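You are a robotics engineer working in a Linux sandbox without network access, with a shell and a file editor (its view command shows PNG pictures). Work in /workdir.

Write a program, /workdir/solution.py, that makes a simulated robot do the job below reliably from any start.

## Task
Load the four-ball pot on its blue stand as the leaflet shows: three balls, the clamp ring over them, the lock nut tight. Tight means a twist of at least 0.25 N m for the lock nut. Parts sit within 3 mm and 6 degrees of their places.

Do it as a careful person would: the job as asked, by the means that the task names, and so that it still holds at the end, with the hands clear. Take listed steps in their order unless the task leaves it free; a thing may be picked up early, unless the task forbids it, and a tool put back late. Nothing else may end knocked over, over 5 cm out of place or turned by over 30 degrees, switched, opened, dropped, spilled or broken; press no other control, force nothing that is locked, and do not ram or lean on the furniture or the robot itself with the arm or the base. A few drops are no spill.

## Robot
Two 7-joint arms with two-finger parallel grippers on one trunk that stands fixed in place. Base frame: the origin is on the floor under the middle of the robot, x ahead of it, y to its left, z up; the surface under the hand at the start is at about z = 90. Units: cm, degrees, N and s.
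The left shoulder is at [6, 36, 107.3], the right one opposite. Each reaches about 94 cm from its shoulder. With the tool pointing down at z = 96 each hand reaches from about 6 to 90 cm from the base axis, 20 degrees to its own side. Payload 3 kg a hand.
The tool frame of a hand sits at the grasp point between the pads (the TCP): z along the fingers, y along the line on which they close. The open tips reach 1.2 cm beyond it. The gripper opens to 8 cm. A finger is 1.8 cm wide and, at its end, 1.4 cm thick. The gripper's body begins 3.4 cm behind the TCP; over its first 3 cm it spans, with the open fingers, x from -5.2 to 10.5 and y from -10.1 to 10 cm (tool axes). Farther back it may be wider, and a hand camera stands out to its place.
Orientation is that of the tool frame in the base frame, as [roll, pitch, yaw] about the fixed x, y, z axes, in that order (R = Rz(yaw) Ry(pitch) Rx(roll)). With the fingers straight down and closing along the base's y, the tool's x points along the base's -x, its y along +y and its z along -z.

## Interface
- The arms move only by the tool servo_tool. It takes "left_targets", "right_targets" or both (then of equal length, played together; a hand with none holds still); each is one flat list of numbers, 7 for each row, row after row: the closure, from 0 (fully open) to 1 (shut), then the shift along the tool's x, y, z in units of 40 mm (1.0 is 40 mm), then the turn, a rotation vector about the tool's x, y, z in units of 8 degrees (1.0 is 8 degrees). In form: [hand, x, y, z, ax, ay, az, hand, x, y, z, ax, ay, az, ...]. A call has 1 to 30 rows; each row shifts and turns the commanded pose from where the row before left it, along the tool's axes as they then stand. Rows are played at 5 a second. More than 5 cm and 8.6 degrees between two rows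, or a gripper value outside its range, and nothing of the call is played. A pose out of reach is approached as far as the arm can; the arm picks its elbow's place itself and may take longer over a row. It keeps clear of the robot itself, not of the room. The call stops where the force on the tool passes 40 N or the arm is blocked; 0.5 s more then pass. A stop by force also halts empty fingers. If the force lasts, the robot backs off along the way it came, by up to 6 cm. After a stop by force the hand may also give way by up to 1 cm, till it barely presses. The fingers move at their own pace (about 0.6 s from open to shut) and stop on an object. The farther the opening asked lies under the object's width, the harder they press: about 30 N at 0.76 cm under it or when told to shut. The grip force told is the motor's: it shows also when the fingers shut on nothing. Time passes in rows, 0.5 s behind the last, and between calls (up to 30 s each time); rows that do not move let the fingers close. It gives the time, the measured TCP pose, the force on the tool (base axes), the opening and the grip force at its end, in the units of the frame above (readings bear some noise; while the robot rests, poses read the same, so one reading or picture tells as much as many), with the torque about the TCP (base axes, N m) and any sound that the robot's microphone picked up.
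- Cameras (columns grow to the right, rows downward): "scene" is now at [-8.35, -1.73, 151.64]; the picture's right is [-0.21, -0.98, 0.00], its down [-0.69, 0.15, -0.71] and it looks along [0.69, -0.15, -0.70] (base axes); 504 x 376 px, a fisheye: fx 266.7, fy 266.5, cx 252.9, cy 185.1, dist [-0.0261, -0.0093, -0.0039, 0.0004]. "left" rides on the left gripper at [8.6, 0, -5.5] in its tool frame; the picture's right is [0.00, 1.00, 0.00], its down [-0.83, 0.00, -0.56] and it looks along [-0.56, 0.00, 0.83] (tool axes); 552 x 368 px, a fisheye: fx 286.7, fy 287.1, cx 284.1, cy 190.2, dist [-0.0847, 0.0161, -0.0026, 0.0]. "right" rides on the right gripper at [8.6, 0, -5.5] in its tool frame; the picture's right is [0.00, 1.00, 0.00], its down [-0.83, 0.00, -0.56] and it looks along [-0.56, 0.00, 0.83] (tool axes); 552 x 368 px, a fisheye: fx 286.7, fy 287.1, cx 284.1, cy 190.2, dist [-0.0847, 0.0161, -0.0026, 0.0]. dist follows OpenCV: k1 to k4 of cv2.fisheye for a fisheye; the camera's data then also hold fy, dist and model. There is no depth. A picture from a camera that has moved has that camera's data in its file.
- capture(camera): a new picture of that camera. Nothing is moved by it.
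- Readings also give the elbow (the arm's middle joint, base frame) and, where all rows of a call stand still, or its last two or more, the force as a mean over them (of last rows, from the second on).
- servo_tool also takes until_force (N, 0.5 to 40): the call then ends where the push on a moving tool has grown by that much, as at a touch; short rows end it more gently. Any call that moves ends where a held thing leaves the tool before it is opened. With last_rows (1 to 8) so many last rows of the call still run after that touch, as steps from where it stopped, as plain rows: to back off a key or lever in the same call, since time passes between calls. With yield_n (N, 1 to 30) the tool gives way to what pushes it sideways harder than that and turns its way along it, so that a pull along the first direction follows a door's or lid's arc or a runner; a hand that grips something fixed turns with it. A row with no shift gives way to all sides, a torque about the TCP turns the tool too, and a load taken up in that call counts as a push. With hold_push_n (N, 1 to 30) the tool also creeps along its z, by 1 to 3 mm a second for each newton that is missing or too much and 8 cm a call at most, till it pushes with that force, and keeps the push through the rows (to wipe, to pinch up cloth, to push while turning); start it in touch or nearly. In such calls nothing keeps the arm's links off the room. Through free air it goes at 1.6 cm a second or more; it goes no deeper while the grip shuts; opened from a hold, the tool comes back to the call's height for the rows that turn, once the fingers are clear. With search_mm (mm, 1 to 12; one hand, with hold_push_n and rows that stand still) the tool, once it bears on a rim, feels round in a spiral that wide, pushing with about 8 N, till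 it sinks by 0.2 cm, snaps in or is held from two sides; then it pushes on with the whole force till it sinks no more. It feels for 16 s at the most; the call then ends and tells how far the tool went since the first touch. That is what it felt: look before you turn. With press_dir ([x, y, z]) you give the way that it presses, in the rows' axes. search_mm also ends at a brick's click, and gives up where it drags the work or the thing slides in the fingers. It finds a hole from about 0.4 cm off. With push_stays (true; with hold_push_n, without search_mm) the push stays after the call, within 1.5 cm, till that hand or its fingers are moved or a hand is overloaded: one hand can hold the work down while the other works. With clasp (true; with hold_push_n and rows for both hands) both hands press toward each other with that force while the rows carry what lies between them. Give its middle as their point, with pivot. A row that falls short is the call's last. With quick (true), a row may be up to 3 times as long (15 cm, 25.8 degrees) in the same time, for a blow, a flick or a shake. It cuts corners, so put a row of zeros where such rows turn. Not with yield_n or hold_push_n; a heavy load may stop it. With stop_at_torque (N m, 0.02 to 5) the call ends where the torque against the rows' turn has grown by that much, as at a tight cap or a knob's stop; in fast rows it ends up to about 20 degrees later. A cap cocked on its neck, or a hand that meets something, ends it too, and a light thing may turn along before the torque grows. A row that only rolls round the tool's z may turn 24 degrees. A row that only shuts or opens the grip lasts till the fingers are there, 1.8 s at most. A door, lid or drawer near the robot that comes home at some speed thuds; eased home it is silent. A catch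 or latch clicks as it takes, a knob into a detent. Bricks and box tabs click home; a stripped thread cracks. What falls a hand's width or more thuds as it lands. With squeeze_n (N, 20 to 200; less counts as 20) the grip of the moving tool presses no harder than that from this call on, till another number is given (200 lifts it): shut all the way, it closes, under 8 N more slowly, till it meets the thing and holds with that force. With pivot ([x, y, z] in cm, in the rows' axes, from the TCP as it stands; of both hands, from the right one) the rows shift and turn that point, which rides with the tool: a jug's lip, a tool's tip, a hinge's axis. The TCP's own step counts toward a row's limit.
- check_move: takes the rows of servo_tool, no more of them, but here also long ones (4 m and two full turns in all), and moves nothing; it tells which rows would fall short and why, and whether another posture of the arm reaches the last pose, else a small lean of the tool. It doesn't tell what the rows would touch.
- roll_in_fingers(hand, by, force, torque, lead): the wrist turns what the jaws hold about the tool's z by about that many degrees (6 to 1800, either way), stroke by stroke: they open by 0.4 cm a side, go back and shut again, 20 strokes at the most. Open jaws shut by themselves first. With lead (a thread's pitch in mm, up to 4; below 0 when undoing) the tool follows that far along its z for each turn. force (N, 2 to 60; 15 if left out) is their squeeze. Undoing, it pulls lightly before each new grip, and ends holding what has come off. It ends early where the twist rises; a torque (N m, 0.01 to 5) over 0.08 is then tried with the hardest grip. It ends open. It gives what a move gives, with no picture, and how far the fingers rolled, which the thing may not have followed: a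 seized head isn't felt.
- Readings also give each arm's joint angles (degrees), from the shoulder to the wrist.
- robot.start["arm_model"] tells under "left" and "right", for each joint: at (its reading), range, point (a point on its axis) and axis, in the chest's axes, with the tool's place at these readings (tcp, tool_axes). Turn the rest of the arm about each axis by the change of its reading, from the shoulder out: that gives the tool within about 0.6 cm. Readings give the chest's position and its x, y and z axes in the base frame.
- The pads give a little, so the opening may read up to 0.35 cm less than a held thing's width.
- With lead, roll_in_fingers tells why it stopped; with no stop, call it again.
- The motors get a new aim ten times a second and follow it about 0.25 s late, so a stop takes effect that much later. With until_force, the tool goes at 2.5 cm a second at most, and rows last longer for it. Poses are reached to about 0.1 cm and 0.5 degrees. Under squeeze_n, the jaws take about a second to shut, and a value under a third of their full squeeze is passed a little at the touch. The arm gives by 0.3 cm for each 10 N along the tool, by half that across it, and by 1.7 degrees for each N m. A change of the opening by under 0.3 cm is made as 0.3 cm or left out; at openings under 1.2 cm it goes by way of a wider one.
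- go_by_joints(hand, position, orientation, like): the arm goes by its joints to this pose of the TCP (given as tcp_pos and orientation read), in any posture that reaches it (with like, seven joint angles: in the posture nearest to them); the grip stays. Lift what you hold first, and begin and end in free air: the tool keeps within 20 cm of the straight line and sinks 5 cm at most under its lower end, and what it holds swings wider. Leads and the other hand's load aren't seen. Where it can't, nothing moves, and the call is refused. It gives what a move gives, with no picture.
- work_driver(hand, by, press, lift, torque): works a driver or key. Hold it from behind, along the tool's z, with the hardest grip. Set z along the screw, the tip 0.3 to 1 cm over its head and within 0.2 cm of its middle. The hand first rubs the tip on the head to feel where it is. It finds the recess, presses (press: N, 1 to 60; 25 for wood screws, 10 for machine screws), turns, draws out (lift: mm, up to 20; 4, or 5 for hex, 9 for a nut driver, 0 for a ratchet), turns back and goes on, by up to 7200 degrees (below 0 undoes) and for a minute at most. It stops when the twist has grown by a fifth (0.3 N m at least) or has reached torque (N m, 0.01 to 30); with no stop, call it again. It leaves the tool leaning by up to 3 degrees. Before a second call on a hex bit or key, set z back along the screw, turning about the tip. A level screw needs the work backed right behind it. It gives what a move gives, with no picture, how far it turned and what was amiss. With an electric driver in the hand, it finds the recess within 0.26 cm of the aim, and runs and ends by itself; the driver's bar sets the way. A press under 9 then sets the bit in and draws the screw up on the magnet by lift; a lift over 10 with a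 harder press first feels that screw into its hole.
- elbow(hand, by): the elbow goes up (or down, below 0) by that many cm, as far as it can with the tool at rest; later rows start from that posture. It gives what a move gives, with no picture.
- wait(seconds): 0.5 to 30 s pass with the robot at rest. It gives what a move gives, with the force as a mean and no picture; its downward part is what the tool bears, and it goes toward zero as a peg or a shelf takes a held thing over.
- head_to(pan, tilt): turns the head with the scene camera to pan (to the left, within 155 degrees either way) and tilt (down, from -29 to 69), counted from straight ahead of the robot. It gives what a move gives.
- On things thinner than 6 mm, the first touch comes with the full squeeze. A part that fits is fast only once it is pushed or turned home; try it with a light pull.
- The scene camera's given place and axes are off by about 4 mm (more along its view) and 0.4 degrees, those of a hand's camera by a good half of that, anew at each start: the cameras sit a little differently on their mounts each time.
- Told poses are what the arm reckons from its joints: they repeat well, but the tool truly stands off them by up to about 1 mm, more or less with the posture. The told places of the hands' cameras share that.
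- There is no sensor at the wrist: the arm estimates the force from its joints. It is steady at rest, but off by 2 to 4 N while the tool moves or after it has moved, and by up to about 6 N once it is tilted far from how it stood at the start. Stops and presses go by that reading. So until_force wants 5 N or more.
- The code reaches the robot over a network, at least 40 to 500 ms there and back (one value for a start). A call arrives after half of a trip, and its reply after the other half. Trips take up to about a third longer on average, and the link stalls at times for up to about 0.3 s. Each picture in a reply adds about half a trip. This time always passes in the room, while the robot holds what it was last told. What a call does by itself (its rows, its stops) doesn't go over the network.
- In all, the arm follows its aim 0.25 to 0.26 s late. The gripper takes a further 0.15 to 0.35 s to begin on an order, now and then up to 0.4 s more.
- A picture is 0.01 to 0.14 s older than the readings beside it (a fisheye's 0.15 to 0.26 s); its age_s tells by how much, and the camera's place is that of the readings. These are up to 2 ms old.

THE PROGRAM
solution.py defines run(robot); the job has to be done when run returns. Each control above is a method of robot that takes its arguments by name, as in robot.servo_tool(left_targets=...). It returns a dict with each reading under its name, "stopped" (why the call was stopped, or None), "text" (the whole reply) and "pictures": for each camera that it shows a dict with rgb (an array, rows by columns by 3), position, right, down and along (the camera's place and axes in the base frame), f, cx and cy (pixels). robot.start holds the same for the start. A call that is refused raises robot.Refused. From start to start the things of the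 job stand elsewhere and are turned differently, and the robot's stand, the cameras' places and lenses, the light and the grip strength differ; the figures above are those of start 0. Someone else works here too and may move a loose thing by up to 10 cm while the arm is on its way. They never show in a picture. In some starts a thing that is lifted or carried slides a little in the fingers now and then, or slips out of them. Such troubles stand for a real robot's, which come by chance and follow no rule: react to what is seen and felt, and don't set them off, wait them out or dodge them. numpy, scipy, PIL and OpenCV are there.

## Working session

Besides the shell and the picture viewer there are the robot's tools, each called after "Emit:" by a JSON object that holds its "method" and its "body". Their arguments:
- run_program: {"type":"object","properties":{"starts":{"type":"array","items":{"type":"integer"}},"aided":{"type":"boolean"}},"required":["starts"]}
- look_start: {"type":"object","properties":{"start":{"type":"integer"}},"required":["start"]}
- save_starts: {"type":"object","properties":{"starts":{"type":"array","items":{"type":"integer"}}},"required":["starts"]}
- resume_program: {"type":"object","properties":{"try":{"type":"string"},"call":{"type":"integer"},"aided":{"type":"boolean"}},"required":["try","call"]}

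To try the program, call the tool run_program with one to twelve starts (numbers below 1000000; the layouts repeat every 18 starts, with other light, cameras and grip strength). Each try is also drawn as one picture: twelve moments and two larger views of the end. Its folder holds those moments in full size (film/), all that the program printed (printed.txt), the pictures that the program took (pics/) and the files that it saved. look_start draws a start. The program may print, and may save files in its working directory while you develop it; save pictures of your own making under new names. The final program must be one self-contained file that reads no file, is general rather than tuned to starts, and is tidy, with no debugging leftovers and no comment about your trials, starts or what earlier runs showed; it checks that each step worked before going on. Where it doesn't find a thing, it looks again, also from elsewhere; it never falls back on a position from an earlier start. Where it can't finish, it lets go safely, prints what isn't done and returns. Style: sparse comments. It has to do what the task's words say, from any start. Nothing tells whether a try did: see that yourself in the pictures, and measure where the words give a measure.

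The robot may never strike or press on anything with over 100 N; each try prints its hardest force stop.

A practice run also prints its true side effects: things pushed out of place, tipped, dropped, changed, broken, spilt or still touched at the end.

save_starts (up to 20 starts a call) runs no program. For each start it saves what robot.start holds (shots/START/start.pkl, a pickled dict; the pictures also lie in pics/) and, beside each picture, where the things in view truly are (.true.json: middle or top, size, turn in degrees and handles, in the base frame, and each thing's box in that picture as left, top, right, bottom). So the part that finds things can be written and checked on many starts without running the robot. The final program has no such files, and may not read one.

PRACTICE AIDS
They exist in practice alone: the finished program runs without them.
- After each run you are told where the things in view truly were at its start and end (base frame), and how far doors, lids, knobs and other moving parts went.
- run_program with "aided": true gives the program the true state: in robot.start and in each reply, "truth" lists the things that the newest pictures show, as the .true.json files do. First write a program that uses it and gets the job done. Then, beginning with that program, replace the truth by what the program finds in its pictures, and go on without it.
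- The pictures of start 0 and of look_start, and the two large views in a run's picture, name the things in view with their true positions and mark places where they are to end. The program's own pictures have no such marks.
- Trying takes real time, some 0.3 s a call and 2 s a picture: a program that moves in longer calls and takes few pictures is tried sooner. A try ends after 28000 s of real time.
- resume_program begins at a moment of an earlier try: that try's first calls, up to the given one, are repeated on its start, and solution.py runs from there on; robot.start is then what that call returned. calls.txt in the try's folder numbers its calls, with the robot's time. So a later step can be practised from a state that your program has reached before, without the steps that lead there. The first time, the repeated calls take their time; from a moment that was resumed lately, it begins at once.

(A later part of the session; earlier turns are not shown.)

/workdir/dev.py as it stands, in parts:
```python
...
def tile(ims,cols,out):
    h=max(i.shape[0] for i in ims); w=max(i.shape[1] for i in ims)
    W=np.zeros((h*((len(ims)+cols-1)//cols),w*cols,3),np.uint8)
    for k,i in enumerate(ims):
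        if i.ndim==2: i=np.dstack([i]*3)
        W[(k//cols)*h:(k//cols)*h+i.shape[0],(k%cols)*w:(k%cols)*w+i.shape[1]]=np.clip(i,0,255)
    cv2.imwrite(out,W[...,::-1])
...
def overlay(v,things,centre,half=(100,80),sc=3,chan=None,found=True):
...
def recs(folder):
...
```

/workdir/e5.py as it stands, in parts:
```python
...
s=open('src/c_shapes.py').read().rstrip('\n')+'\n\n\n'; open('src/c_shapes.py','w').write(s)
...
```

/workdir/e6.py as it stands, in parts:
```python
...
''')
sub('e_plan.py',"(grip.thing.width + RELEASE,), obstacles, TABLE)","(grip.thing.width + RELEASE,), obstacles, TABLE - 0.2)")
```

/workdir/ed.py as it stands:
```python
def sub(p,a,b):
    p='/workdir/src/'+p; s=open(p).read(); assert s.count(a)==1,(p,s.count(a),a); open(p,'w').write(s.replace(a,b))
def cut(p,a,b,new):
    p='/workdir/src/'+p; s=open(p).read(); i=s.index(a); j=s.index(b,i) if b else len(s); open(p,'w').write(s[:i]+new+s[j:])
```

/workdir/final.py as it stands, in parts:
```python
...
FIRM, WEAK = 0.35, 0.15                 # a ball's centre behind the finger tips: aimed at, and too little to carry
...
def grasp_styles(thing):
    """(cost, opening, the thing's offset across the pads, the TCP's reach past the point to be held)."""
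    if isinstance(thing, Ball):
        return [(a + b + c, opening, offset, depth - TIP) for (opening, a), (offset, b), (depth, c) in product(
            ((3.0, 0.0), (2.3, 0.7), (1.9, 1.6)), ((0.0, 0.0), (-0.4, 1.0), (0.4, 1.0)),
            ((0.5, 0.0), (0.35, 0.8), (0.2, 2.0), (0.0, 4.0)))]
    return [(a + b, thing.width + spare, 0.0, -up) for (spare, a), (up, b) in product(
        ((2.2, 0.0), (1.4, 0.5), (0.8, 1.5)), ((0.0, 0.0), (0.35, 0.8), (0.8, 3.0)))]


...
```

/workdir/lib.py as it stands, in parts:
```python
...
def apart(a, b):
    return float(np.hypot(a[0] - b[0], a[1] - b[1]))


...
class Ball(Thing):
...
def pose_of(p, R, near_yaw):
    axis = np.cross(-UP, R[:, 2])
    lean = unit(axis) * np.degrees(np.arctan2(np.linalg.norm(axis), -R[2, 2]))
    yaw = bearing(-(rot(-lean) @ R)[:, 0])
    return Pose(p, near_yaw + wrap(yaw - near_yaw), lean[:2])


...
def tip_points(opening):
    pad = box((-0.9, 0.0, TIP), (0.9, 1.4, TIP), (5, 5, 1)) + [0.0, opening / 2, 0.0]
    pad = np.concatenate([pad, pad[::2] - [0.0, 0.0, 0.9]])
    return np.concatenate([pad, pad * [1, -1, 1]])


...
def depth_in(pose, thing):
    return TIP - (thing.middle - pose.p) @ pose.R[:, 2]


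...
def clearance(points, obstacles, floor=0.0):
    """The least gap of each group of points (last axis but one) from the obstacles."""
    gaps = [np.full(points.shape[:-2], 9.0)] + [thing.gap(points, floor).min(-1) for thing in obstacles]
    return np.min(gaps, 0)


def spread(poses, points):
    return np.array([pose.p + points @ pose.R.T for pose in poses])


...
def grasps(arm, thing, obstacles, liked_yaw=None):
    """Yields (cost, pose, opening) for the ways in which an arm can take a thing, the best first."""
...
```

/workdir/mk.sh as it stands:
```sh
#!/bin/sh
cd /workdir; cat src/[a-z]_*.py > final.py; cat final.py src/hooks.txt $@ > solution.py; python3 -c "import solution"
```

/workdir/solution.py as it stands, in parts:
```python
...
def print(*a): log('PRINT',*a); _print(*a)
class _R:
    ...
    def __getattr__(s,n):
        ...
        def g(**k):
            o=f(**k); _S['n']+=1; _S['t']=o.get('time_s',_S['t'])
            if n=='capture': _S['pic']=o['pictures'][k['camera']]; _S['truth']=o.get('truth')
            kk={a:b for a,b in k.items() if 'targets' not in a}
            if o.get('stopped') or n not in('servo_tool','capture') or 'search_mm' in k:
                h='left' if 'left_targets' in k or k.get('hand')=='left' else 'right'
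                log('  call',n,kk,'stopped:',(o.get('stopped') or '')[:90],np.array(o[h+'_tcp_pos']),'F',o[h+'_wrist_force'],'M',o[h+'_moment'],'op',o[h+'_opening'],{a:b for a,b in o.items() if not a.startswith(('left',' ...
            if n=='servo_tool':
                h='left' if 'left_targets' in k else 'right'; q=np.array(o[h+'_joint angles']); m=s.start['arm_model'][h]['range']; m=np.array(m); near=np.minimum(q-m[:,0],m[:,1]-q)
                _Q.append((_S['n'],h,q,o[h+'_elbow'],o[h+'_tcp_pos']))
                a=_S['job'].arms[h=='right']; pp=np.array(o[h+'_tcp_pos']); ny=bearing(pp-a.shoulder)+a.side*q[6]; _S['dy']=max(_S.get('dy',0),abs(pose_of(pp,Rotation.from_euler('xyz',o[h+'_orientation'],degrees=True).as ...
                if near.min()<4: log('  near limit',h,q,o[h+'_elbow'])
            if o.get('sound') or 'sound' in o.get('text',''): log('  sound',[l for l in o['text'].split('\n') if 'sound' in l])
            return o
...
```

```bash
cd /workdir && sed -i "s/if o.get('stopped') or n not in('servo_tool','capture')/if o.get('stopped') or n not in('servo_tool','capture','wait')/" src/hooks.txt; grep -v "call wait" runs/047_start103/log.txt | cut -c1-330 | sed -n '/can.t be taken/,$p' | head -40; echo; grep -v "call wait" runs/047_start211/log.txt | grep -n "ring" | cut -c1-300; grep survey runs/047_start103/log.txt | cut -c1-400
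```

```text
[275 577s] PRINT While fitting the clamp ring: the clamp ring can't be taken where it lies.
[304 629s] survey {'thorough': False} ['pot(70.2,-5.9,91.2 t0 s0.78 l0.00)', 'nut(55.8,-9.8,90.0 t0 s0.56 l0.88)', 'rest(64.1,13.0,90.0 t0 s0.81 l0.30)', 'ring(75.0,26.2,90.0 t0 s0.76 l0.90)']
[315 653s] lie clamp ring near [75.0, 26.2, 91.6] -> [74.99, 26.31, 91.11] yaw -0 tilt 1 sup 0.68 TRUE-own [-0.09, -0.01, -0.11] yaw 8.0 tilt 0
[322 669s] confirm clamp ring [74.99, 26.32, 90.0, -0.37] -> [75.01, 26.3, 90.0, -0.37] sup 0.72 TRUE [74.9, 26.3, 91.0] yaw 8.0 tilt 0 z [90.0, 92.1]
[327 676s] confirm clamp ring [75.01, 26.3, 90.0, -0.37] -> [75.02, 26.28, 90.0, -0.37] sup 0.79 TRUE [74.9, 26.3, 91.0] yaw 8.0 tilt 0 z [90.0, 92.1]
[328 680s] descend [75.01, 26.3, 92.0] left -0.06 xy err [0.03, -0.03]
[331 683s] took clamp ring left [75.04, 26.28, 91.94] yaw -7.6 lean [-0.14, -0.28] op 3.52 offset [-0.06, 0.0, 1.94]
[333 693s]   call servo_tool {'until_force': 6.0} stopped: stopped in row 12 (left hand): the force on the tool changed by as much as was asked; the  [53.93, 17.98, 91.92] F [1.1, 2.1, -1.8] M [-0.09, 0.1, 0.1] op 3.52 {}
[333 693s] descend [53.96, 18.01, 91.34] left 0.58 xy err [-0.03, -0.03]
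[333 693s] let go clamp ring [54.0, 17.97, 89.98, -0.37, 0.09, -0.11] yaw -7.6
[346 722s] seen pot d [-0.04, 0.01, 0.07] [-90.16, 0.24, -0.43] sup 0.68 TRUE-own [0.03, 0.05, -0.05] yaw -90.0 tilt 0
[346 722s] balls in [[0.38, 0.94], [-0.74, -0.04], [0.31, -0.6]]
[353 733s] confirm clamp ring [54.0, 17.97, 90.0, -0.37] -> [53.79, 18.0, 90.0, -0.37] sup 0.79 TRUE [53.8, 18.0, 91.0] yaw 8.0 tilt 0 z [90.0, 92.1]
[358 742s] confirm clamp ring [53.79, 18.0, 90.0, -0.37] -> [53.78, 18.03, 90.0, -0.37] sup 0.83 TRUE [53.8, 18.0, 91.0] yaw 8.0 tilt 0 z [90.0, 92.1]
[359 746s] descend [53.79, 18.0, 92.0] left 0.05 xy err [-0.05, -0.0]
[362 749s] took clamp ring right [53.76, 17.97, 92.03] yaw 44.9 lean [-0.21, -0.21] op 3.52 offset [-0.06, 0.01, 2.03]
[365 762s]   call servo_tool {'until_force': 6.0} stopped: stopped in row 14 (right hand): the force on the tool changed by as much as was asked; the [70.03, -5.98, 96.01] F [0.9, 1.5, -0.1] M [-0.28, 0.02, 0.05] op 3.52 {}
[365 762s] descend [69.99, -5.98, 95.6] left 0.41 xy err [0.04, 0.0]
[365 762s] let go clamp ring [70.06, -5.94, 93.98, -0.27, 0.09, 0.31] yaw 45.0
[377 783s] lie lock nut near [55.8, -10.0, 91.6] -> [55.81, -9.82, 91.07] yaw 5 tilt 0 sup 0.77 TRUE-own [-0.01, 0.02, -0.07] yaw 119.0 tilt 0
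[387 807s] seen clamp ring d [-0.04, 0.04, 0.07] [-103.76, 0.36, 0.31] sup 0.58 TRUE-own [0.1, 0.07, -0.12] yaw 8.0 tilt 0
[394 818s] confirm lock nut [55.8, -9.82, 90.0, 5.38] -> [55.81, -9.8, 90.0, 5.38] sup 0.68 TRUE [55.8, -9.8, 91.0] yaw 119.0 tilt 0 z [90.0, 92.1]
[399 825s] confirm lock nut [55.81, -9.8, 90.0, 5.38] -> [55.83, -9.82, 90.0, 5.38] sup 0.67 TRUE [55.8, -9.8, 91.0] yaw 119.0 tilt 0 z [90.0, 92.1]
[400 829s] descend [55.81, -9.8, 91.6] left -0.03 xy err [-0.0, -0.02]
[403 832s] took lock nut right [55.82, -9.83, 91.6] yaw 29.9 lean [0.17, 0.1] op 5.56 offset [-0.05, -0.0, 1.6]
[406 843s]   call servo_tool {'until_force': 6.0} stopped: stopped in row 15 (right hand): the force on the tool changed by as much as was asked; the [69.97, -5.92, 96.42] F [0.9, 0.6, 0.2] M [-0.15, -0.03, -0.08] op 5.56 {}
[406 843s] descend [70.0, -5.99, 96.0] left 0.42 xy err [-0.03, 0.07]
[406 843s] let go lock nut [70.02, -5.89, 94.82, 5.38, 0.05, -0.09] yaw 29.9
[418 863s] seen lock nut d [-0.1, 0.06, 0.01] [-99.34, -0.62, 1.54] sup 0.69 TRUE-own [0.03, 0.03, 0.04] yaw 119.0 tilt 0
[421 871s] descend [69.97, -5.94, 96.5] left 0.04 xy err [0.01, 0.0]
[422 926s]   call roll_in_fingers {'hand': 'right', 'by': 720, 'lead': 2.0, 'force': 15, 'torque': 0.5} stopped:  [70.04, -5.98, 96.17] F [1.2, 2.7, -0.4] M [-0.29, 0.03, -0.06] op 7.0 {'fingers rolled': 720.0, 'strokes': 6}
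[423 980s]   call roll_in_fingers {'hand': 'right', 'by': 720, 'lead': 2.0, 'force': 15, 'torque': 0.5} stopped: the twist at the wrist rose to the torque asked for [70.07, -6.0, 96.47] F [1.3, 0.2, 0.0] M [0.04, 0.03, -0.03] op 6.96 {'fingers rolled': 566.0, 'strokes': 6}
[441 1010s] seen lock nut d [-0.03, -0.12, -0.01] [-81.85, -0.66, 0.81] sup 0.65 TRUE-own [0.07, 0.01, -0.04] yaw 101.0 tilt 0
[441 1010s] PRINT The lock nut bears 0.52 N m.
[443 1018s] PRINT Done.
[443 1018s] end cpu 85.83 yaw guess off 31.11

2:[50 74s] survey {'thorough': False} ['nut(55.8,-9.9,90.0 t0 s0.51 l0.90)', 'rest(63.9,13.2,90.0 t0 s0.79 l0.42)', 'ring(74.8,26.5,90.0 t0 s0.75 l0.91)', 'pot(65.8,-27.5,90.0 t0 s0.52 l0.61)', 'ball(69.0,-4.2,91.2 t0 s0.00 l1.05)', 'ball(68.8,-7.8,91.2 t0 s0.00 l0.95)', 'ball(54.5,17.8,90.0 t0 s0.0
6:[93 159s] survey {'thorough': False} ['nut(55.9,-9.8,90.0 t0 s0.62 l0.89)', 'rest(64.0,13.2,90.0 t0 s0.83 l0.40)', 'ring(74.9,26.4,90.0 t0 s0.76 l0.89)', 'pot(65.9,-27.5,90.0 t0 s0.60 l0.58)', 'ball(69.0,-4.2,91.2 t0 s0.00 l0.93)', 'ball(54.5,17.5,90.0 t0 s0.00 l0.86)', 'ball(68.8,-7.8,91.2 t0 s0.
51:[265 463s] lie clamp ring near [74.9, 26.4, 91.6] -> [74.84, 26.41, 91.1] yaw -6 tilt 0 sup 0.70 TRUE-own [0.06, -0.11, -0.1] yaw 8.0 tilt 0
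52:[272 475s] confirm clamp ring [74.85, 26.41, 90.0, -5.67] -> [74.87, 26.4, 90.0, -5.67] sup 0.37 TRUE [80.3, 29.6, 91.0] yaw 7.0 tilt 0 z [90.0, 92.1]
53:[272 475s] PRINT While fitting the clamp ring: the clamp ring is no longer where it was seen.
54:[301 513s] survey {'thorough': False} ['pot(70.1,-6.2,91.2 t0 s0.71 l0.00)', 'nut(55.9,-9.8,90.0 t0 s0.64 l0.88)', 'rest(64.0,13.2,90.0 t0 s0.81 l0.41)', 'ring(80.4,29.8,90.0 t0 s0.76 l0.87)']
55:[312 534s] lie clamp ring near [80.4, 29.5, 91.6] -> [80.3, 29.7, 91.09] yaw 0 tilt 1 sup 0.68 TRUE-own [-0.0, -0.1, -0.09] yaw 7.0 tilt 0
56:[319 546s] confirm clamp ring [80.29, 29.68, 90.0, 0.32] -> [80.31, 29.72, 90.0, 0.32] sup 0.72 TRUE [80.3, 29.6, 91.0] yaw 7.0 tilt 0 z [90.0, 92.1]
57:[324 552s] confirm clamp ring [80.31, 29.72, 90.0, 0.32] -> [80.35, 29.71, 90.0, 0.32] sup 0.82 TRUE [80.3, 29.6, 91.0] yaw 7.0 tilt 0 z [90.0, 92.1]
59:[328 557s] took clamp ring left [80.32, 29.74, 92.06] yaw -7.2 lean [0.38, -0.15] op 3.51 offset [-0.03, -0.01, 2.06]
62:[330 568s] let go clamp ring [54.03, 18.08, 89.98, -0.08, -0.0, 0.0] yaw -7.6
65:[350 599s] confirm clamp ring [54.03, 18.08, 90.0, -0.08] -> [54.06, 17.85, 90.0, -0.08] sup 0.78 TRUE [54.0, 18.0, 91.0] yaw 6.0 tilt 0 z [90.0, 92.1]
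66:[355 606s] confirm clamp ring [54.06, 17.85, 90.0, -0.08] -> [54.07, 17.87, 90.0, -0.08] sup 0.86 TRUE [54.0, 18.0, 91.0] yaw 6.0 tilt 0 z [90.0, 92.1]
68:[359 611s] took clamp ring right [54.1, 17.86, 92.04] yaw 44.6 lean [0.07, 0.07] op 3.53 offset [-0.01, -0.0, 2.04]
75:[368 631s] let go clamp ring [69.98, -6.24, 93.93, -0.18, -0.07, 0.07] yaw 44.5
77:[390 668s] seen clamp ring d [0.02, -0.23, 0.04] [-100.34, 0.71, 0.28] sup 0.6 TRUE-own [-0.03, 0.13, -0.09] yaw 6.0 tilt 0
[50 91s] survey {'thorough': False} ['nut(55.8,-9.8,90.0 t0 s0.59 l0.91)', 'rest(64.1,13.0,90.0 t0 s0.69 l0.34)', 'ring(75.1,26.2,90.0 t0 s0.78 l0.91)', 'pot(65.8,-27.4,90.0 t0 s0.62 l0.61)', 'ball(69.0,-4.2,91.2 t0 s0.00 l0.94)', 'ball(68.8,-7.8,91.2 t0 s0.00 l0.85)', 'ball(54.5,17.5,90.0 t0 s0.00 l0.82)']
[93 189s] survey {'thorough': False} ['nut(55.8,-9.8,90.0 t0 s0.54 l0.87)', 'rest(64.1,13.0,90.0 t0 s0.82 l0.24)', 'ring(75.1,26.2,90.0 t0 s0.75 l0.90)', 'pot(65.8,-27.4,90.0 t0 s0.61 l0.59)', 'ball(69.0,-4.5,91.2 t0 s0.00 l0.84)', 'ball(54.5,17.5,90.0 t0 s0.00 l0.82)', 'ball(68.5,-8.0,91.2 t0 s0.00 l0.78)']
[304 629s] survey {'thorough': False} ['pot(70.2,-5.9,91.2 t0 s0.78 l0.00)', 'nut(55.8,-9.8,90.0 t0 s0.56 l0.88)', 'rest(64.1,13.0,90.0 t0 s0.81 l0.30)', 'ring(75.0,26.2,90.0 t0 s0.76 l0.90)']
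```

```bash
cd /workdir && cat > e10.py <<'EOF'
from ed import *
sub('e_plan.py','''            ((0.5, 0.0), (0.35, 0.8), (0.2, 2.0), (0.0, 4.0)))]
''','''            ((0.5, 0.0), (FIRM, 0.8), (0.2, 2.0), (0.0, 4.0))) if depth >= FIRM or opening < 3.0]
''')
sub('e_plan.py','''    """(cost, opening, the thing's offset across the pads, the TCP's reach past the point to be held)."""
''','''    """(cost, opening, the thing's offset across the pads, the TCP's reach past the point to be held).

    Shallow grasps of a ball are narrow, so that no wall comes between it and a finger.
    """
''')
EOF
python3 e10.py; ./mk.sh; awk 'length>120' final.py; sed -n '/def grasp_styles/,/^def approaches/p' final.py
```

```text
def grasp_styles(thing):
    """(cost, opening, the thing's offset across the pads, the TCP's reach past the point to be held).

    Shallow grasps of a ball are narrow, so that no wall comes between it and a finger.
    """
    if isinstance(thing, Ball):
        return [(a + b + c, opening, offset, depth - TIP) for (opening, a), (offset, b), (depth, c) in product(
            ((3.0, 0.0), (2.3, 0.7), (1.9, 1.6)), ((0.0, 0.0), (-0.4, 1.0), (0.4, 1.0)),
            ((0.5, 0.0), (FIRM, 0.8), (0.2, 2.0), (0.0, 4.0))) if depth >= FIRM or opening < 3.0]
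    return [(a + b, thing.width + spare, 0.0, -up) for (spare, a), (up, b) in product(
        ((2.2, 0.0), (1.4, 0.5), (0.8, 1.5)), ((0.0, 0.0), (0.35, 0.8), (0.8, 3.0)))]


def approaches(thing, first_yaw):
```

Emit:
{"method": "run_program", "body": {"starts": [211,103,202,207], "aided": true}}

```text
start 211: the program ran to its end; ended at 620 s after 321 calls; force stops 0; side effects: none; picture: runs/048_start211/film.png
truly, at the start (base frame, cm): ball pot middle [70.7, -27.2, 91.8], turned 3.0 degrees; test ball middle [54.4, 17.6, 90.6], turned -49.0 degrees; test ball middle [69.0, -4.4, 91.8], turned 171.0 degrees; test ball middle [68.8, -7.9, 91.8], turned 63.0 degrees; clamp ring middle [74.9, 26.3, 91.0], turned 8.0 degrees; lock nut middle [55.8, -9.8, 91.0], turned 119.0 degrees; filter funnel middle [71.8, -49.5, 93.7], turned -90.0 degrees; yellow membrane cassette middle [62.6, -51.5, 90.5], turned -90.0 degrees; ball rest middle [64.0, 13.0, 91.0], turned -90.0 degrees; filter funnel middle [71.4, -57.0, 93.7], turned -90.0 degrees; blue membrane cassette middle [62.0, -58.0, 90.5], turned -90.0 degrees; filter funnel middle [71.0, -64.5, 93.7], turned -90.0 degrees; red membrane cassette middle [63.2, -64.5, 90.5], turned -90.0 degrees
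truly, at the end (base frame, cm): ball pot middle [70.0, -10.9, 93.0], turned -91.0 degrees; clamp ring middle [70.1, -6.1, 94.7], turned 5.0 degrees; lock nut middle [70.1, -6.0, 95.2], turned 104.0 degrees; computer mouse middle [48.0, 62.8, 91.9], turned -95.0 degrees; yellow membrane cassette middle [62.6, -51.5, 90.5], turned -90.0 degrees; blue membrane cassette middle [62.0, -58.0, 90.5], turned -90.0 degrees; filter funnel middle [71.8, -49.5, 93.7], turned -90.0 degrees; red membrane cassette middle [63.2, -64.5, 90.5], turned -90.0 degrees; filter funnel middle [71.4, -57.0, 93.7], turned -90.0 degrees
The lock nut bears 0.65 N m.
Done.

start 103: the program ran to its end; ended at 859 s after 379 calls; force stops 0; side effects: none; picture: runs/048_start103/film.png
truly, at the start (base frame, cm): ball pot middle [70.7, -27.2, 91.8], turned 3.0 degrees; test ball middle [54.4, 17.6, 90.6], turned -49.0 degrees; test ball middle [69.0, -4.4, 91.8], turned 171.0 degrees; test ball middle [68.8, -7.9, 91.8], turned 63.0 degrees; clamp ring middle [74.9, 26.3, 91.0], turned 8.0 degrees; lock nut middle [55.8, -9.8, 91.0], turned 119.0 degrees; ball rest middle [64.0, 13.0, 91.0], turned -90.0 degrees
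truly, at the end (base frame, cm): ball pot middle [70.0, -10.8, 93.0], turned -91.0 degrees; clamp ring middle [70.1, -6.0, 94.7], turned 6.0 degrees; lock nut middle [70.1, -6.0, 95.2], turned 102.0 degrees; computer mouse middle [48.0, 62.8, 91.9], turned -95.0 degrees; yellow membrane cassette middle [62.6, -51.5, 90.5], turned -90.0 degrees; blue membrane cassette middle [62.0, -58.0, 90.5], turned -90.0 degrees; filter funnel middle [71.8, -49.5, 93.7], turned -90.0 degrees; red membrane cassette middle [63.2, -64.5, 90.5], turned -90.0 degrees; filter funnel middle [71.4, -57.0, 93.7], turned -90.0 degrees
While fitting the clamp ring: the clamp ring can't be taken where it lies.
The lock nut bears 0.57 N m.
Done.

start 202: the program ran to its end; ended at 794 s after 535 calls; force stops 0; side effects: none; picture: runs/048_start202/film.png
truly, at the start (base frame, cm): ball pot middle [71.9, -18.4, 91.8], turned -121.0 degrees; test ball middle [67.8, 25.3, 90.6], turned -96.0 degrees; test ball middle [72.8, 15.4, 90.6], turned -27.0 degrees; clamp ring middle [78.7, -1.9, 91.0], turned -128.0 degrees; lock nut middle [59.1, -4.6, 91.0], turned 45.0 degrees; filter funnel middle [71.8, -34.5, 93.7], turned -90.0 degrees; yellow membrane cassette middle [62.6, -36.5, 90.5], turned -90.0 degrees; ball rest middle [71.7, 29.5, 91.0], turned -96.0 degrees; filter funnel middle [71.4, -42.0, 93.7], turned -90.0 degrees; blue membrane cassette middle [62.0, -43.0, 90.5], turned -90.0 degrees; filter funnel middle [71.0, -49.5, 93.7], turned -90.0 degrees; red membrane cassette middle [63.2, -49.5, 90.5], turned -90.0 degrees
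truly, at the end (base frame, cm): ball pot middle [70.1, 4.2, 93.0], turned -90.0 degrees; test ball middle [70.4, 9.8, 93.8], turned 129.0 degrees; test ball middle [72.8, 15.4, 90.6], turned -27.0 degrees; test ball middle [69.2, 9.3, 93.8], turned -44.0 degrees; clamp ring middle [78.7, -1.9, 91.0], turned -128.0 degrees; lock nut middle [59.1, -4.6, 91.0], turned 45.0 degrees; blue membrane cassette middle [62.0, -43.0, 90.5], turned -90.0 degrees; yellow membrane cassette middle [62.6, -36.5, 90.5], turned -90.0 degrees; red membrane cassette middle [63.2, -49.5, 90.5], turned -90.0 degrees; filter funnel middle [71.0, -49.5, 93.7], turned -90.0 degrees; filter funnel middle [71.4, -42.0, 93.7], turned -90.0 degrees; filter funnel middle [71.8, -34.5, 93.7], turned -90.0 degrees; computer mouse middle [48.0, 77.8, 91.9], turned -95.0 degrees
While loading the balls: a finger met something on the way to the ball.
While loading the balls: no ball is found that can be taken.
While loading the balls: no ball lies where one was seen.
While loading the balls: no ball lies where one was seen.
While loading the balls: no ball is found that can be taken.
While loading the balls: no ball lies where one was seen.
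Not done: loading the balls, fitting the clamp ring, setting the lock nut on, tightening the lock nut

start 207: the program ran to its end; ended at 577 s after 301 calls; force stops 0; side effects: none; picture: runs/048_start207/film.png
truly, at the start (base frame, cm): ball pot middle [52.6, -26.5, 91.8], turned 82.0 degrees; test ball middle [69.1, -4.7, 91.8], turned 52.0 degrees; test ball middle [65.9, -14.8, 91.8], turned 170.0 degrees; test ball middle [77.2, -18.4, 90.6], turned -88.0 degrees; clamp ring middle [66.6, 22.1, 91.0], turned 172.0 degrees; lock nut middle [82.0, -37.6, 91.0], turned -3.0 degrees; filter funnel middle [66.8, -49.5, 93.7], turned -90.0 degrees; ball rest middle [59.0, 13.0, 91.0], turned -90.0 degrees; yellow membrane cassette middle [57.6, -51.5, 90.5], turned -90.0 degrees; filter funnel middle [66.4, -57.0, 93.7], turned -90.0 degrees; blue membrane cassette middle [57.0, -58.0, 90.5], turned -90.0 degrees; filter funnel middle [66.0, -64.5, 93.7], turned -90.0 degrees; red membrane cassette middle [58.2, -64.5, 90.5], turned -90.0 degrees; four-ball pot leaflet middle [90.7, -6.9, 103.3], turned -94.0 degrees
truly, at the end (base frame, cm): ball pot middle [65.0, -10.9, 93.0], turned -91.0 degrees; clamp ring middle [65.1, -6.1, 94.7], turned 171.0 degrees; lock nut middle [65.1, -6.0, 95.2], turned -20.0 degrees; computer mouse middle [43.0, 62.8, 91.9], turned -95.0 degrees; yellow membrane cassette middle [57.6, -51.5, 90.5], turned -90.0 degrees; blue membrane cassette middle [57.0, -58.0, 90.5], turned -90.0 degrees; filter funnel middle [66.8, -49.5, 93.7], turned -90.0 degrees; red membrane cassette middle [58.2, -64.5, 90.5], turned -90.0 degrees; filter funnel middle [66.4, -57.0, 93.7], turned -90.0 degrees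; filter funnel middle [66.0, -64.5, 93.7], turned -90.0 degrees
The lock nut bears 0.63 N m.
Done.
```

```bash
cd /workdir && cut -c1-520 runs/048_start202/log.txt | sed -n '1,200p'
```

```text
[50 70s] calib [69.91, 9.03, 90.0, -90.24] 0.84 [[-0.05, -0.02, -0.51, -0.02, -0.0, -0.0], [0.13, -0.11, 0.37, -0.45, 0.09, 0.04]] [0.87, 0.86, 0.81, 0.85, 0.81, 0.84, 0.84, 0.86, 0.51, 0.52, 0.76, 0.52]
[50 70s] survey {'thorough': False} ['nut(59.0,-4.6,90.0 t0 s0.69 l0.96)', 'rest(71.7,29.5,90.0 t0 s0.77 l0.37)', 'ring(78.5,-1.9,90.0 t0 s0.78 l0.90)', 'pot(74.3,-14.1,90.0 t0 s0.61 l0.58)', 'ball(72.8,15.2,90.0 t0 s0.00 l1.36)', 'ball(84.5,4.0,90.0 t0 s0.00 l1.08)', 'ball(67.5,25.2,90.0 t0 s0.00 l0.77)']
[57 86s] confirm ball [84.5, 4.0, 90.0, 0.0] -> [84.44, 4.26, 90.0, 0.0] sup 0.0 TRUE [84.6, 4.1, 90.6] yaw -57.0 tilt 0 z [90.0, 91.3]
[61 92s] descend [84.46, 4.25, 91.57] left -0.03 xy err [-0.02, 0.06]
[62 94s] took ball left [84.43, 4.33, 91.52] yaw -15.01 lean [-5.85, -23.28] op 1.12 offset [0.33, -0.0, 0.82]
[64 104s]   call servo_tool {'until_force': 6.0} stopped: stopped in row 13 (left hand): the force on the tool changed by as much as was asked; the  [56.3, 5.98, 91.51] F [0.4, 0.3, 0.7] M [-0.11, -0.06, -0.01] op 1.12 {}
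[64 104s] descend [56.27, 5.91, 90.85] left 0.66 xy err [0.03, 0.07]
[64 104s] let go ball [55.98, 6.07, 90.06, 0.0, 0.0, 0.0] yaw -15.0
[74 122s] confirm pot [74.3, -14.13, 90.0, -120.98] -> [74.4, -14.15, 90.0, -121.41] sup 0.72 TRUE [74.4, -14.24, 91.8] yaw -121.0 tilt 0 z [90.0, 93.6]
[79 128s] confirm pot [74.4, -14.15, 90.0, -121.41] -> [74.42, -14.15, 90.0, -121.5] sup 0.75 TRUE [74.4, -14.24, 91.8] yaw -121.0 tilt 0 z [90.0, 93.6]
[80 130s] descend [74.4, -14.15, 93.5] left 0.01 xy err [-0.0, -0.02]
[83 133s] took pot right [74.41, -14.16, 93.52] yaw -31.3 lean [-0.07, -0.31] op 4.48 offset [0.03, -0.0, 3.52]
[85 140s]   call servo_tool {'until_force': 6.0} stopped: stopped in row 11 (right hand): the force on the tool changed by as much as was asked; the [55.96, -15.95, 94.15] F [3.2, 0.1, -3.7] M [-0.06, 0.28, 0.13] op 4.48 {}
[85 140s] descend [55.96, -16.01, 92.92] left 1.23 xy err [0.0, 0.06]
[85 140s] let go pot [55.96, -15.95, 90.63, -121.68, -0.05, -0.09] yaw -31.4
[105 169s] confirm pot [55.96, -15.95, 90.0, -121.68] -> [55.83, -15.89, 90.0, -121.92] sup 0.73 TRUE [55.97, -15.99, 91.8] yaw -122.0 tilt 0 z [90.0, 93.6]
[110 174s] confirm pot [55.83, -15.89, 90.0, -121.92] -> [55.86, -15.93, 90.0, -121.97] sup 0.82 TRUE [55.97, -15.99, 91.8] yaw -122.0 tilt 0 z [90.0, 93.6]
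[111 176s] descend [55.82, -15.89, 93.5] left 0.02 xy err [0.01, -0.01]
[114 180s] took pot left [55.83, -15.9, 93.53] yaw -32.0 lean [0.17, -0.11] op 4.48 offset [-0.04, -0.01, 3.53]
[117 191s]   call servo_tool {'until_force': 6.0} stopped: stopped in row 20 (left hand): the force on the tool changed by as much as was asked; the  [69.91, 9.06, 95.2] F [-0.2, -1.2, -6.2] M [0.12, 0.01, 0.0] op 4.48 {}
[117 191s] descend [69.86, 9.04, 94.33] left 0.87 xy err [0.05, 0.02]
[117 191s] let go pot [69.94, 9.07, 91.67, -90.38, 0.0, 0.0] yaw -0.3
[129 205s] seen pot d [-0.01, 0.08, 0.02] [-90.1, -0.02, 0.07] sup 0.82 TRUE-own [0.21, -0.06, -0.02] yaw -90.0 tilt 0
[136 216s] confirm ball [55.98, 6.07, 90.0, 0.0] -> [55.92, 6.17, 90.0, 0.0] sup 0.0 TRUE [56.0, 6.1, 90.6] yaw -57.0 tilt 26 z [89.7, 91.6]
[140 223s] descend [55.92, 6.17, 91.48] left -0.12 xy err [-0.04, -0.01]
[141 225s] took ball left [55.89, 6.18, 91.43] yaw -29.8 lean [0.04, -0.14] op 1.15 offset [-0.03, 0.0, 0.8]
[143 230s] descend [69.13, 9.12, 96.2] left -0.03 xy err [0.04, -0.04]
[143 230s] let go ball [69.2, 9.07, 94.74, 0.0, 0.0, 0.0] yaw -29.8
[155 245s] seen pot d [-0.04, 0.08, 0.03] [-90.06, -0.11, 0.53] sup 0.82 TRUE-own [0.22, -0.06, -0.04] yaw -90.0 tilt 0
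[155 245s] balls in [[-0.6, 0.1]]
[162 255s] confirm ball [67.5, 25.25, 90.0, 0.0] -> [67.68, 25.43, 90.0, 0.0] sup 0.0 TRUE [67.8, 25.3, 90.6] yaw -96.0 tilt 86 z [89.9, 91.3]
[166 262s] descend [67.68, 25.43, 91.48] left 0.03 xy err [0.04, 0.04]
[167 264s] took ball left [67.71, 25.47, 91.52] yaw 0.1 lean [-0.1, -0.1] op 1.12 offset [0.03, 0.0, 0.89]
[169 270s] descend [70.32, 8.46, 96.2] left 0.08 xy err [0.02, -0.01]
[169 270s] let go ball [70.31, 8.45, 94.76, 0.0, 0.0, 0.0] yaw 0.1
[181 284s] seen pot d [-0.05, 0.1, 0.02] [-89.98, -0.08, 0.44] sup 0.81 TRUE-own [0.22, -0.08, -0.02] yaw -90.0 tilt 0
[181 284s] balls in [[-0.81, 0.31], [0.38, 0.73]]
[188 293s] confirm ball [72.75, 15.25, 90.0, 0.0] -> [72.61, 15.43, 90.0, 0.0] sup 0.0 TRUE [72.8, 15.4, 90.6] yaw -27.0 tilt 0 z [90.0, 91.3]
[192 301s]   call servo_tool {'until_force': 6.0} stopped: stopped in row 10 (left hand): the force on the tool changed by as much as was asked; the  [72.69, 15.68, 92.11] F [1.4, 0.7, -0.6] M [-0.04, -0.02, 0.03] op 2.38 {}
[192 301s] descend [72.67, 15.66, 91.45] left 0.66 xy err [0.02, 0.02]
[192 301s] PRINT While loading the balls: a finger met something on the way to the ball.
[204 321s] seen pot d [0.08, 0.09, 0.04] [-89.78, 0.14, 0.38] sup 0.72 TRUE-own [0.07, -0.06, -0.03] yaw -90.0 tilt 0
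[204 321s] balls in [[0.31, 0.87], [-0.6, 0.31]]
[232 360s] survey {'thorough': False} ['pot(70.0,9.1,91.2 t0 s0.70 l0.00)', 'nut(59.0,-4.6,90.0 t0 s0.61 l0.94)', 'rest(71.6,29.5,90.0 t0 s0.70 l0.36)', 'ring(78.6,-2.0,90.0 t0 s0.71 l0.91)', 'ball(72.5,15.0,90.0 t0 s0.00 l1.16)']
[232 360s] PRINT While loading the balls: no ball is found that can be taken.
[244 381s] seen pot d [-0.07, 0.07, 0.04] [-90.02, -0.09, 0.47] sup 0.82 TRUE-own [0.25, -0.05, -0.05] yaw -90.0 tilt 0
[244 381s] balls in [[-0.67, 0.31], [0.45, 0.8]]
[301 454s] survey {'thorough': True} ['pot(69.9,9.1,91.2 t0 s0.79 l0.00)', 'nut(59.1,-4.6,90.0 t0 s0.74 l0.97)', 'rest(71.6,29.5,90.0 t0 s0.78 l0.39)', 'ring(78.5,-1.9,90.0 t0 s0.64 l0.95)', 'ball(70.8,-3.2,90.0 t0 s0.00 l0.84)']
[308 473s] confirm ball [70.75, -3.25, 90.0, 0.0] -> [70.75, -3.25, 90.0, 0.0] sup 0.0 TRUE [70.4, 9.8, 93.8] yaw 129.0 tilt 119 z [92.8, 94.9]
[308 473s] PRINT While loading the balls: no ball lies where one was seen.
[320 493s] seen pot d [0.08, 0.1, 0.05] [-89.67, 0.27, 0.43] sup 0.73 TRUE-own [0.07, -0.07, -0.02] yaw -90.0 tilt 0
[320 493s] balls in [[0.45, 0.87], [-0.6, 0.45]]
[378 565s] survey {'thorough': True} ['pot(70.0,9.1,91.2 t0 s0.70 l0.00)', 'nut(59.1,-4.6,90.0 t0 s0.72 l0.97)', 'rest(71.6,29.5,90.0 t0 s0.76 l0.40)', 'ring(78.5,-2.0,90.0 t0 s0.68 l0.95)', 'ball(73.5,7.5,91.2 t0 s0.00 l0.50)']
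[386 585s] confirm ball [73.5, 7.5, 91.2, 0.0] -> [73.5, 7.5, 91.2, 0.0] sup 0.0 TRUE [70.4, 9.8, 93.8] yaw 129.0 tilt 119 z [92.8, 94.9]
[386 585s] PRINT While loading the balls: no ball lies where one was seen.
[398 606s] seen pot d [-0.06, 0.09, 0.04] [-90.03, -0.01, 0.47] sup 0.81 TRUE-own [0.23, -0.07, -0.04] yaw -90.0 tilt 0
[398 606s] balls in [[-0.74, 0.24], [0.31, 0.73]]
[455 676s] survey {'thorough': True} ['pot(69.9,9.1,91.2 t0 s0.78 l0.00)', 'nut(59.1,-4.6,90.0 t0 s0.71 l0.97)', 'rest(71.6,29.5,90.0 t0 s0.73 l0.40)', 'ring(78.5,-2.0,90.0 t0 s0.70 l0.95)', 'ball(68.2,-1.0,90.0 t0 s0.00 l0.37)']
[455 676s] PRINT While loading the balls: no ball is found that can be taken.
[467 697s] seen pot d [0.08, 0.05, 0.03] [-89.93, -0.09, 0.44] sup 0.71 TRUE-own [0.09, -0.03, -0.04] yaw -90.0 tilt 0
[467 697s] balls in [[0.45, 0.94], [-0.6, 0.45]]
[525 769s] survey {'thorough': True} ['pot(70.0,9.1,91.2 t0 s0.69 l0.00)', 'nut(59.1,-4.6,90.0 t0 s0.72 l0.97)', 'rest(71.6,29.5,90.0 t0 s0.78 l0.40)', 'ring(78.5,-2.0,90.0 t0 s0.68 l0.95)', 'ball(65.5,-1.0,90.0 t0 s0.00 l0.32)']
[533 788s] confirm ball [65.5, -1.0, 90.0, 0.0] -> [65.5, -1.0, 90.0, 0.0] sup 0.0 TRUE [69.2, 9.3, 93.8] yaw -44.0 tilt 34 z [92.8, 94.8]
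[533 788s] PRINT While loading the balls: no ball lies where one was seen.
[535 794s] PRINT Not done: loading the balls, fitting the clamp ring, setting the lock nut on, tightening the lock nut
[535 794s] end cpu 63.73 yaw guess off 33.41
```

View /workdir/runs/048_start202/film.png

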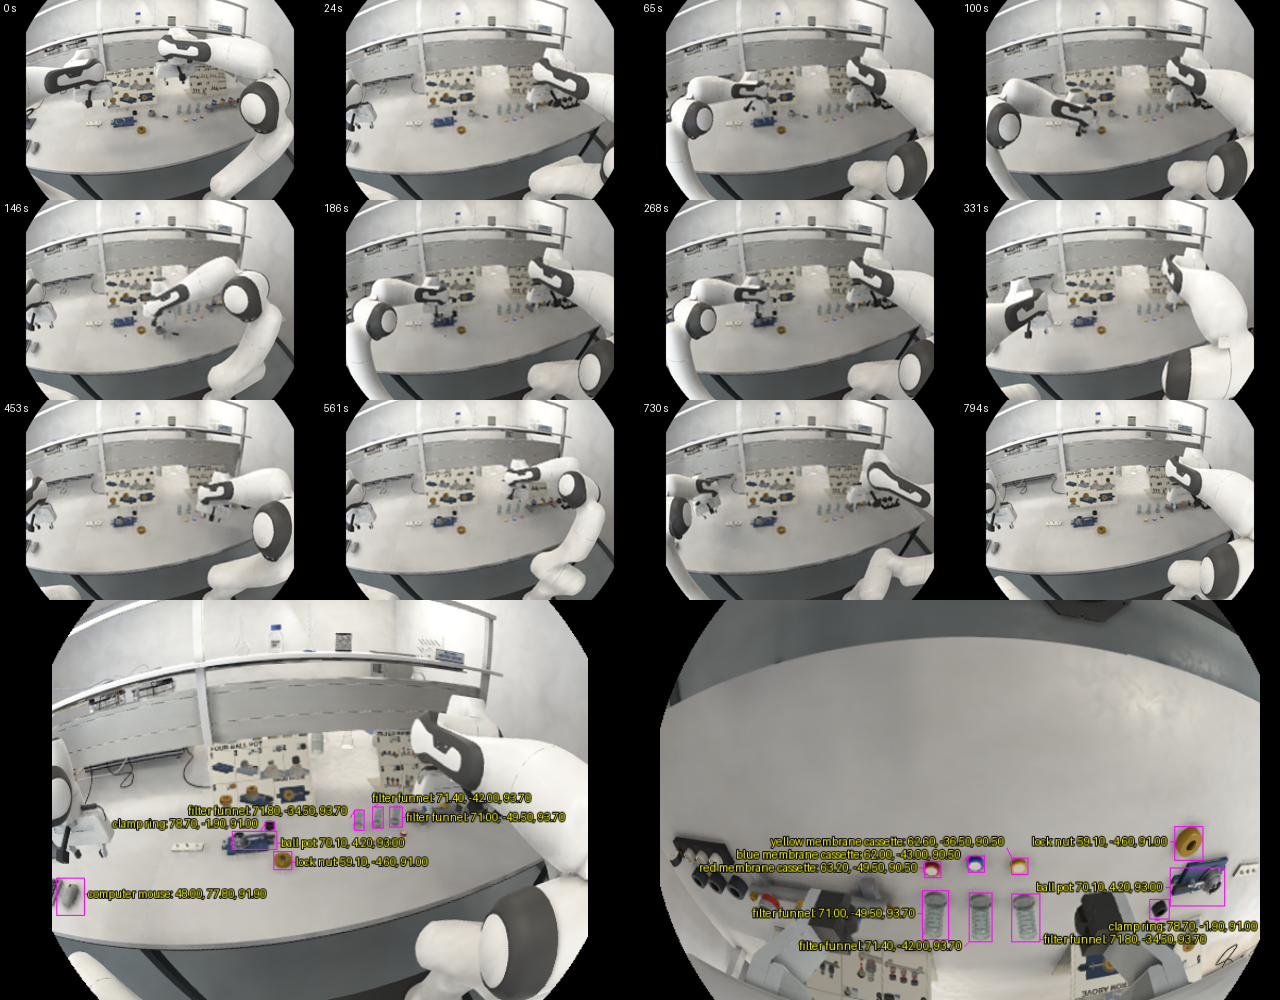

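```bash
cd /workdir && sed -n '184,196p' runs/048_start202/calls.txt | cut -c1-260; ls runs/048_start202/pics | sed -n '40,60p'; cat > t44.py <<'EOF'
from dev import *
R=recs('048_start202')
c=[r for r in R if r['tag']=='confirm' and r['kind']=='Ball' and apart(r['state'],(72.7,15.4))<0.5][0]
things=[globals()[n](s[:3],s[3],s[4:]) for n,s in c['things']]
print([(t.name,t.state[:4].round(2)) for t in things])
class A(Arm):
    def __init__(s,side): s.side=side; s.shoulder=np.array([6,36*side,107.3])
for p in (c['state'][:3],(72.8,15.4,90),(72.5,15,90),(72.75,15.25,90)):
    print(p)
    for side in (1,-1):
        for cost,pose,op in islice(grasps(A(side),Ball(p),things),4):
            tips=spread([pose],np.concatenate([tip_points(op),tip_points(1.27)]))
            print('  ',side,round(cost,2),pose.p.round(2),round(pose.yaw),pose.lean.round(),op,'depth %.2f'%depth_in(pose,Ball(p)),'clear %.2f'%clearance(tips,things,90)[0])
print([ (v.tool[0].round(2),pose_of(*v.tool,0).yaw,pose_of(*v.tool,0).lean) for v in c['V']])
tile([overlay(v,[things[0]],c['state'][:3],half=(110,80),sc=3) for v in c['V']],2,'o.png')
EOF
python3 t44.py
```

```text
184 290.6 s wait
185 290.6 s capture
186 291.9 s servo_tool
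187 292.9 s wait
188 293.0 s capture
189 296.1 s servo_tool
190 296.9 s servo_tool
191 298.2 s servo_tool
192 300.8 s servo_tool
193 306.1 s servo_tool
194 306.8 s servo_tool
195 308.2 s servo_tool
196 312.9 s servo_tool
087_right.png
091_right.json
091_right.png
097_right.json
097_right.png
101_right.json
101_right.png
113_left.json
113_left.png
116_left.json
116_left.png
119_left.json
119_left.png
124_left.json
124_left.png
127_left.json
127_left.png
133_left.json
133_left.png
137_left.json
137_left.png
[('leaflet', array([88.56, -0.75, 90.  , -0.67])), ('stand', array([ 69.91,   9.03,  90.  , -90.24])), ('lock nut', array([58.99, -4.6 , 90.  ,  0.  ])), ('ball rest', array([71.69, 29.52, 90.  , 84.17])), ('clamp ring', array([78.52, -1.93, 90.  ,  0.  ])), ('pot', array([ 69.9 ,   9.13,  91.2 , -90.08]))]
[72.61 15.43 90.  ]
   1 11.27 [72.7  15.75 91.79] -105 [-15.   4.] 2.3 depth 0.00 clear 0.06
   1 12.03 [72.8  16.12 91.68] -105 [-15.   4.] 2.3 depth -0.00 clear 0.07
   1 12.04 [72.74 15.9  91.73] -105 [-23.   6.] 2.3 depth 0.00 clear 0.05
   1 12.15 [72.7  15.75 91.79] -105 [-15.   4.] 1.9 depth 0.00 clear 0.06
(72.8, 15.4, 90)
   1 9.28 [72.8  15.4  91.64] -90 [-0. -0.] 1.9 depth 0.20 clear 0.04
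   1 10.28 [72.8  15.8  91.64] -90 [-0. -0.] 1.9 depth 0.20 clear 0.04
   1 10.28 [72.8  15.   91.64] -90 [-0. -0.] 1.9 depth 0.20 clear 0.04
   1 10.35 [72.9  15.79 91.64] -105 [-0.  0.] 1.9 depth 0.20 clear 0.04
(72.5, 15, 90)
(72.75, 15.25, 90)
   1 12.03 [72.94 15.94 91.68] -105 [-15.   4.] 2.3 depth -0.00 clear 0.07
   1 12.9 [72.97 16.07 91.57] -105 [-23.   6.] 2.3 depth -0.00 clear 0.07
   1 12.93 [72.94 15.94 91.68] -105 [-15.   4.] 1.9 depth -0.00 clear 0.07
   1 12.98 [72.94 15.94 91.68] 75 [-15.   4.] 2.3 depth -0.00 clear 0.07
[(array([ 73.02,  15.96, 102.7 ]), -105.31387615013851, array([-15.21326685,   4.26687908])), (array([72.88, 15.9 , 97.22]), -104.81387615013854, array([-15.24992264,   4.1339575 ]))]
```

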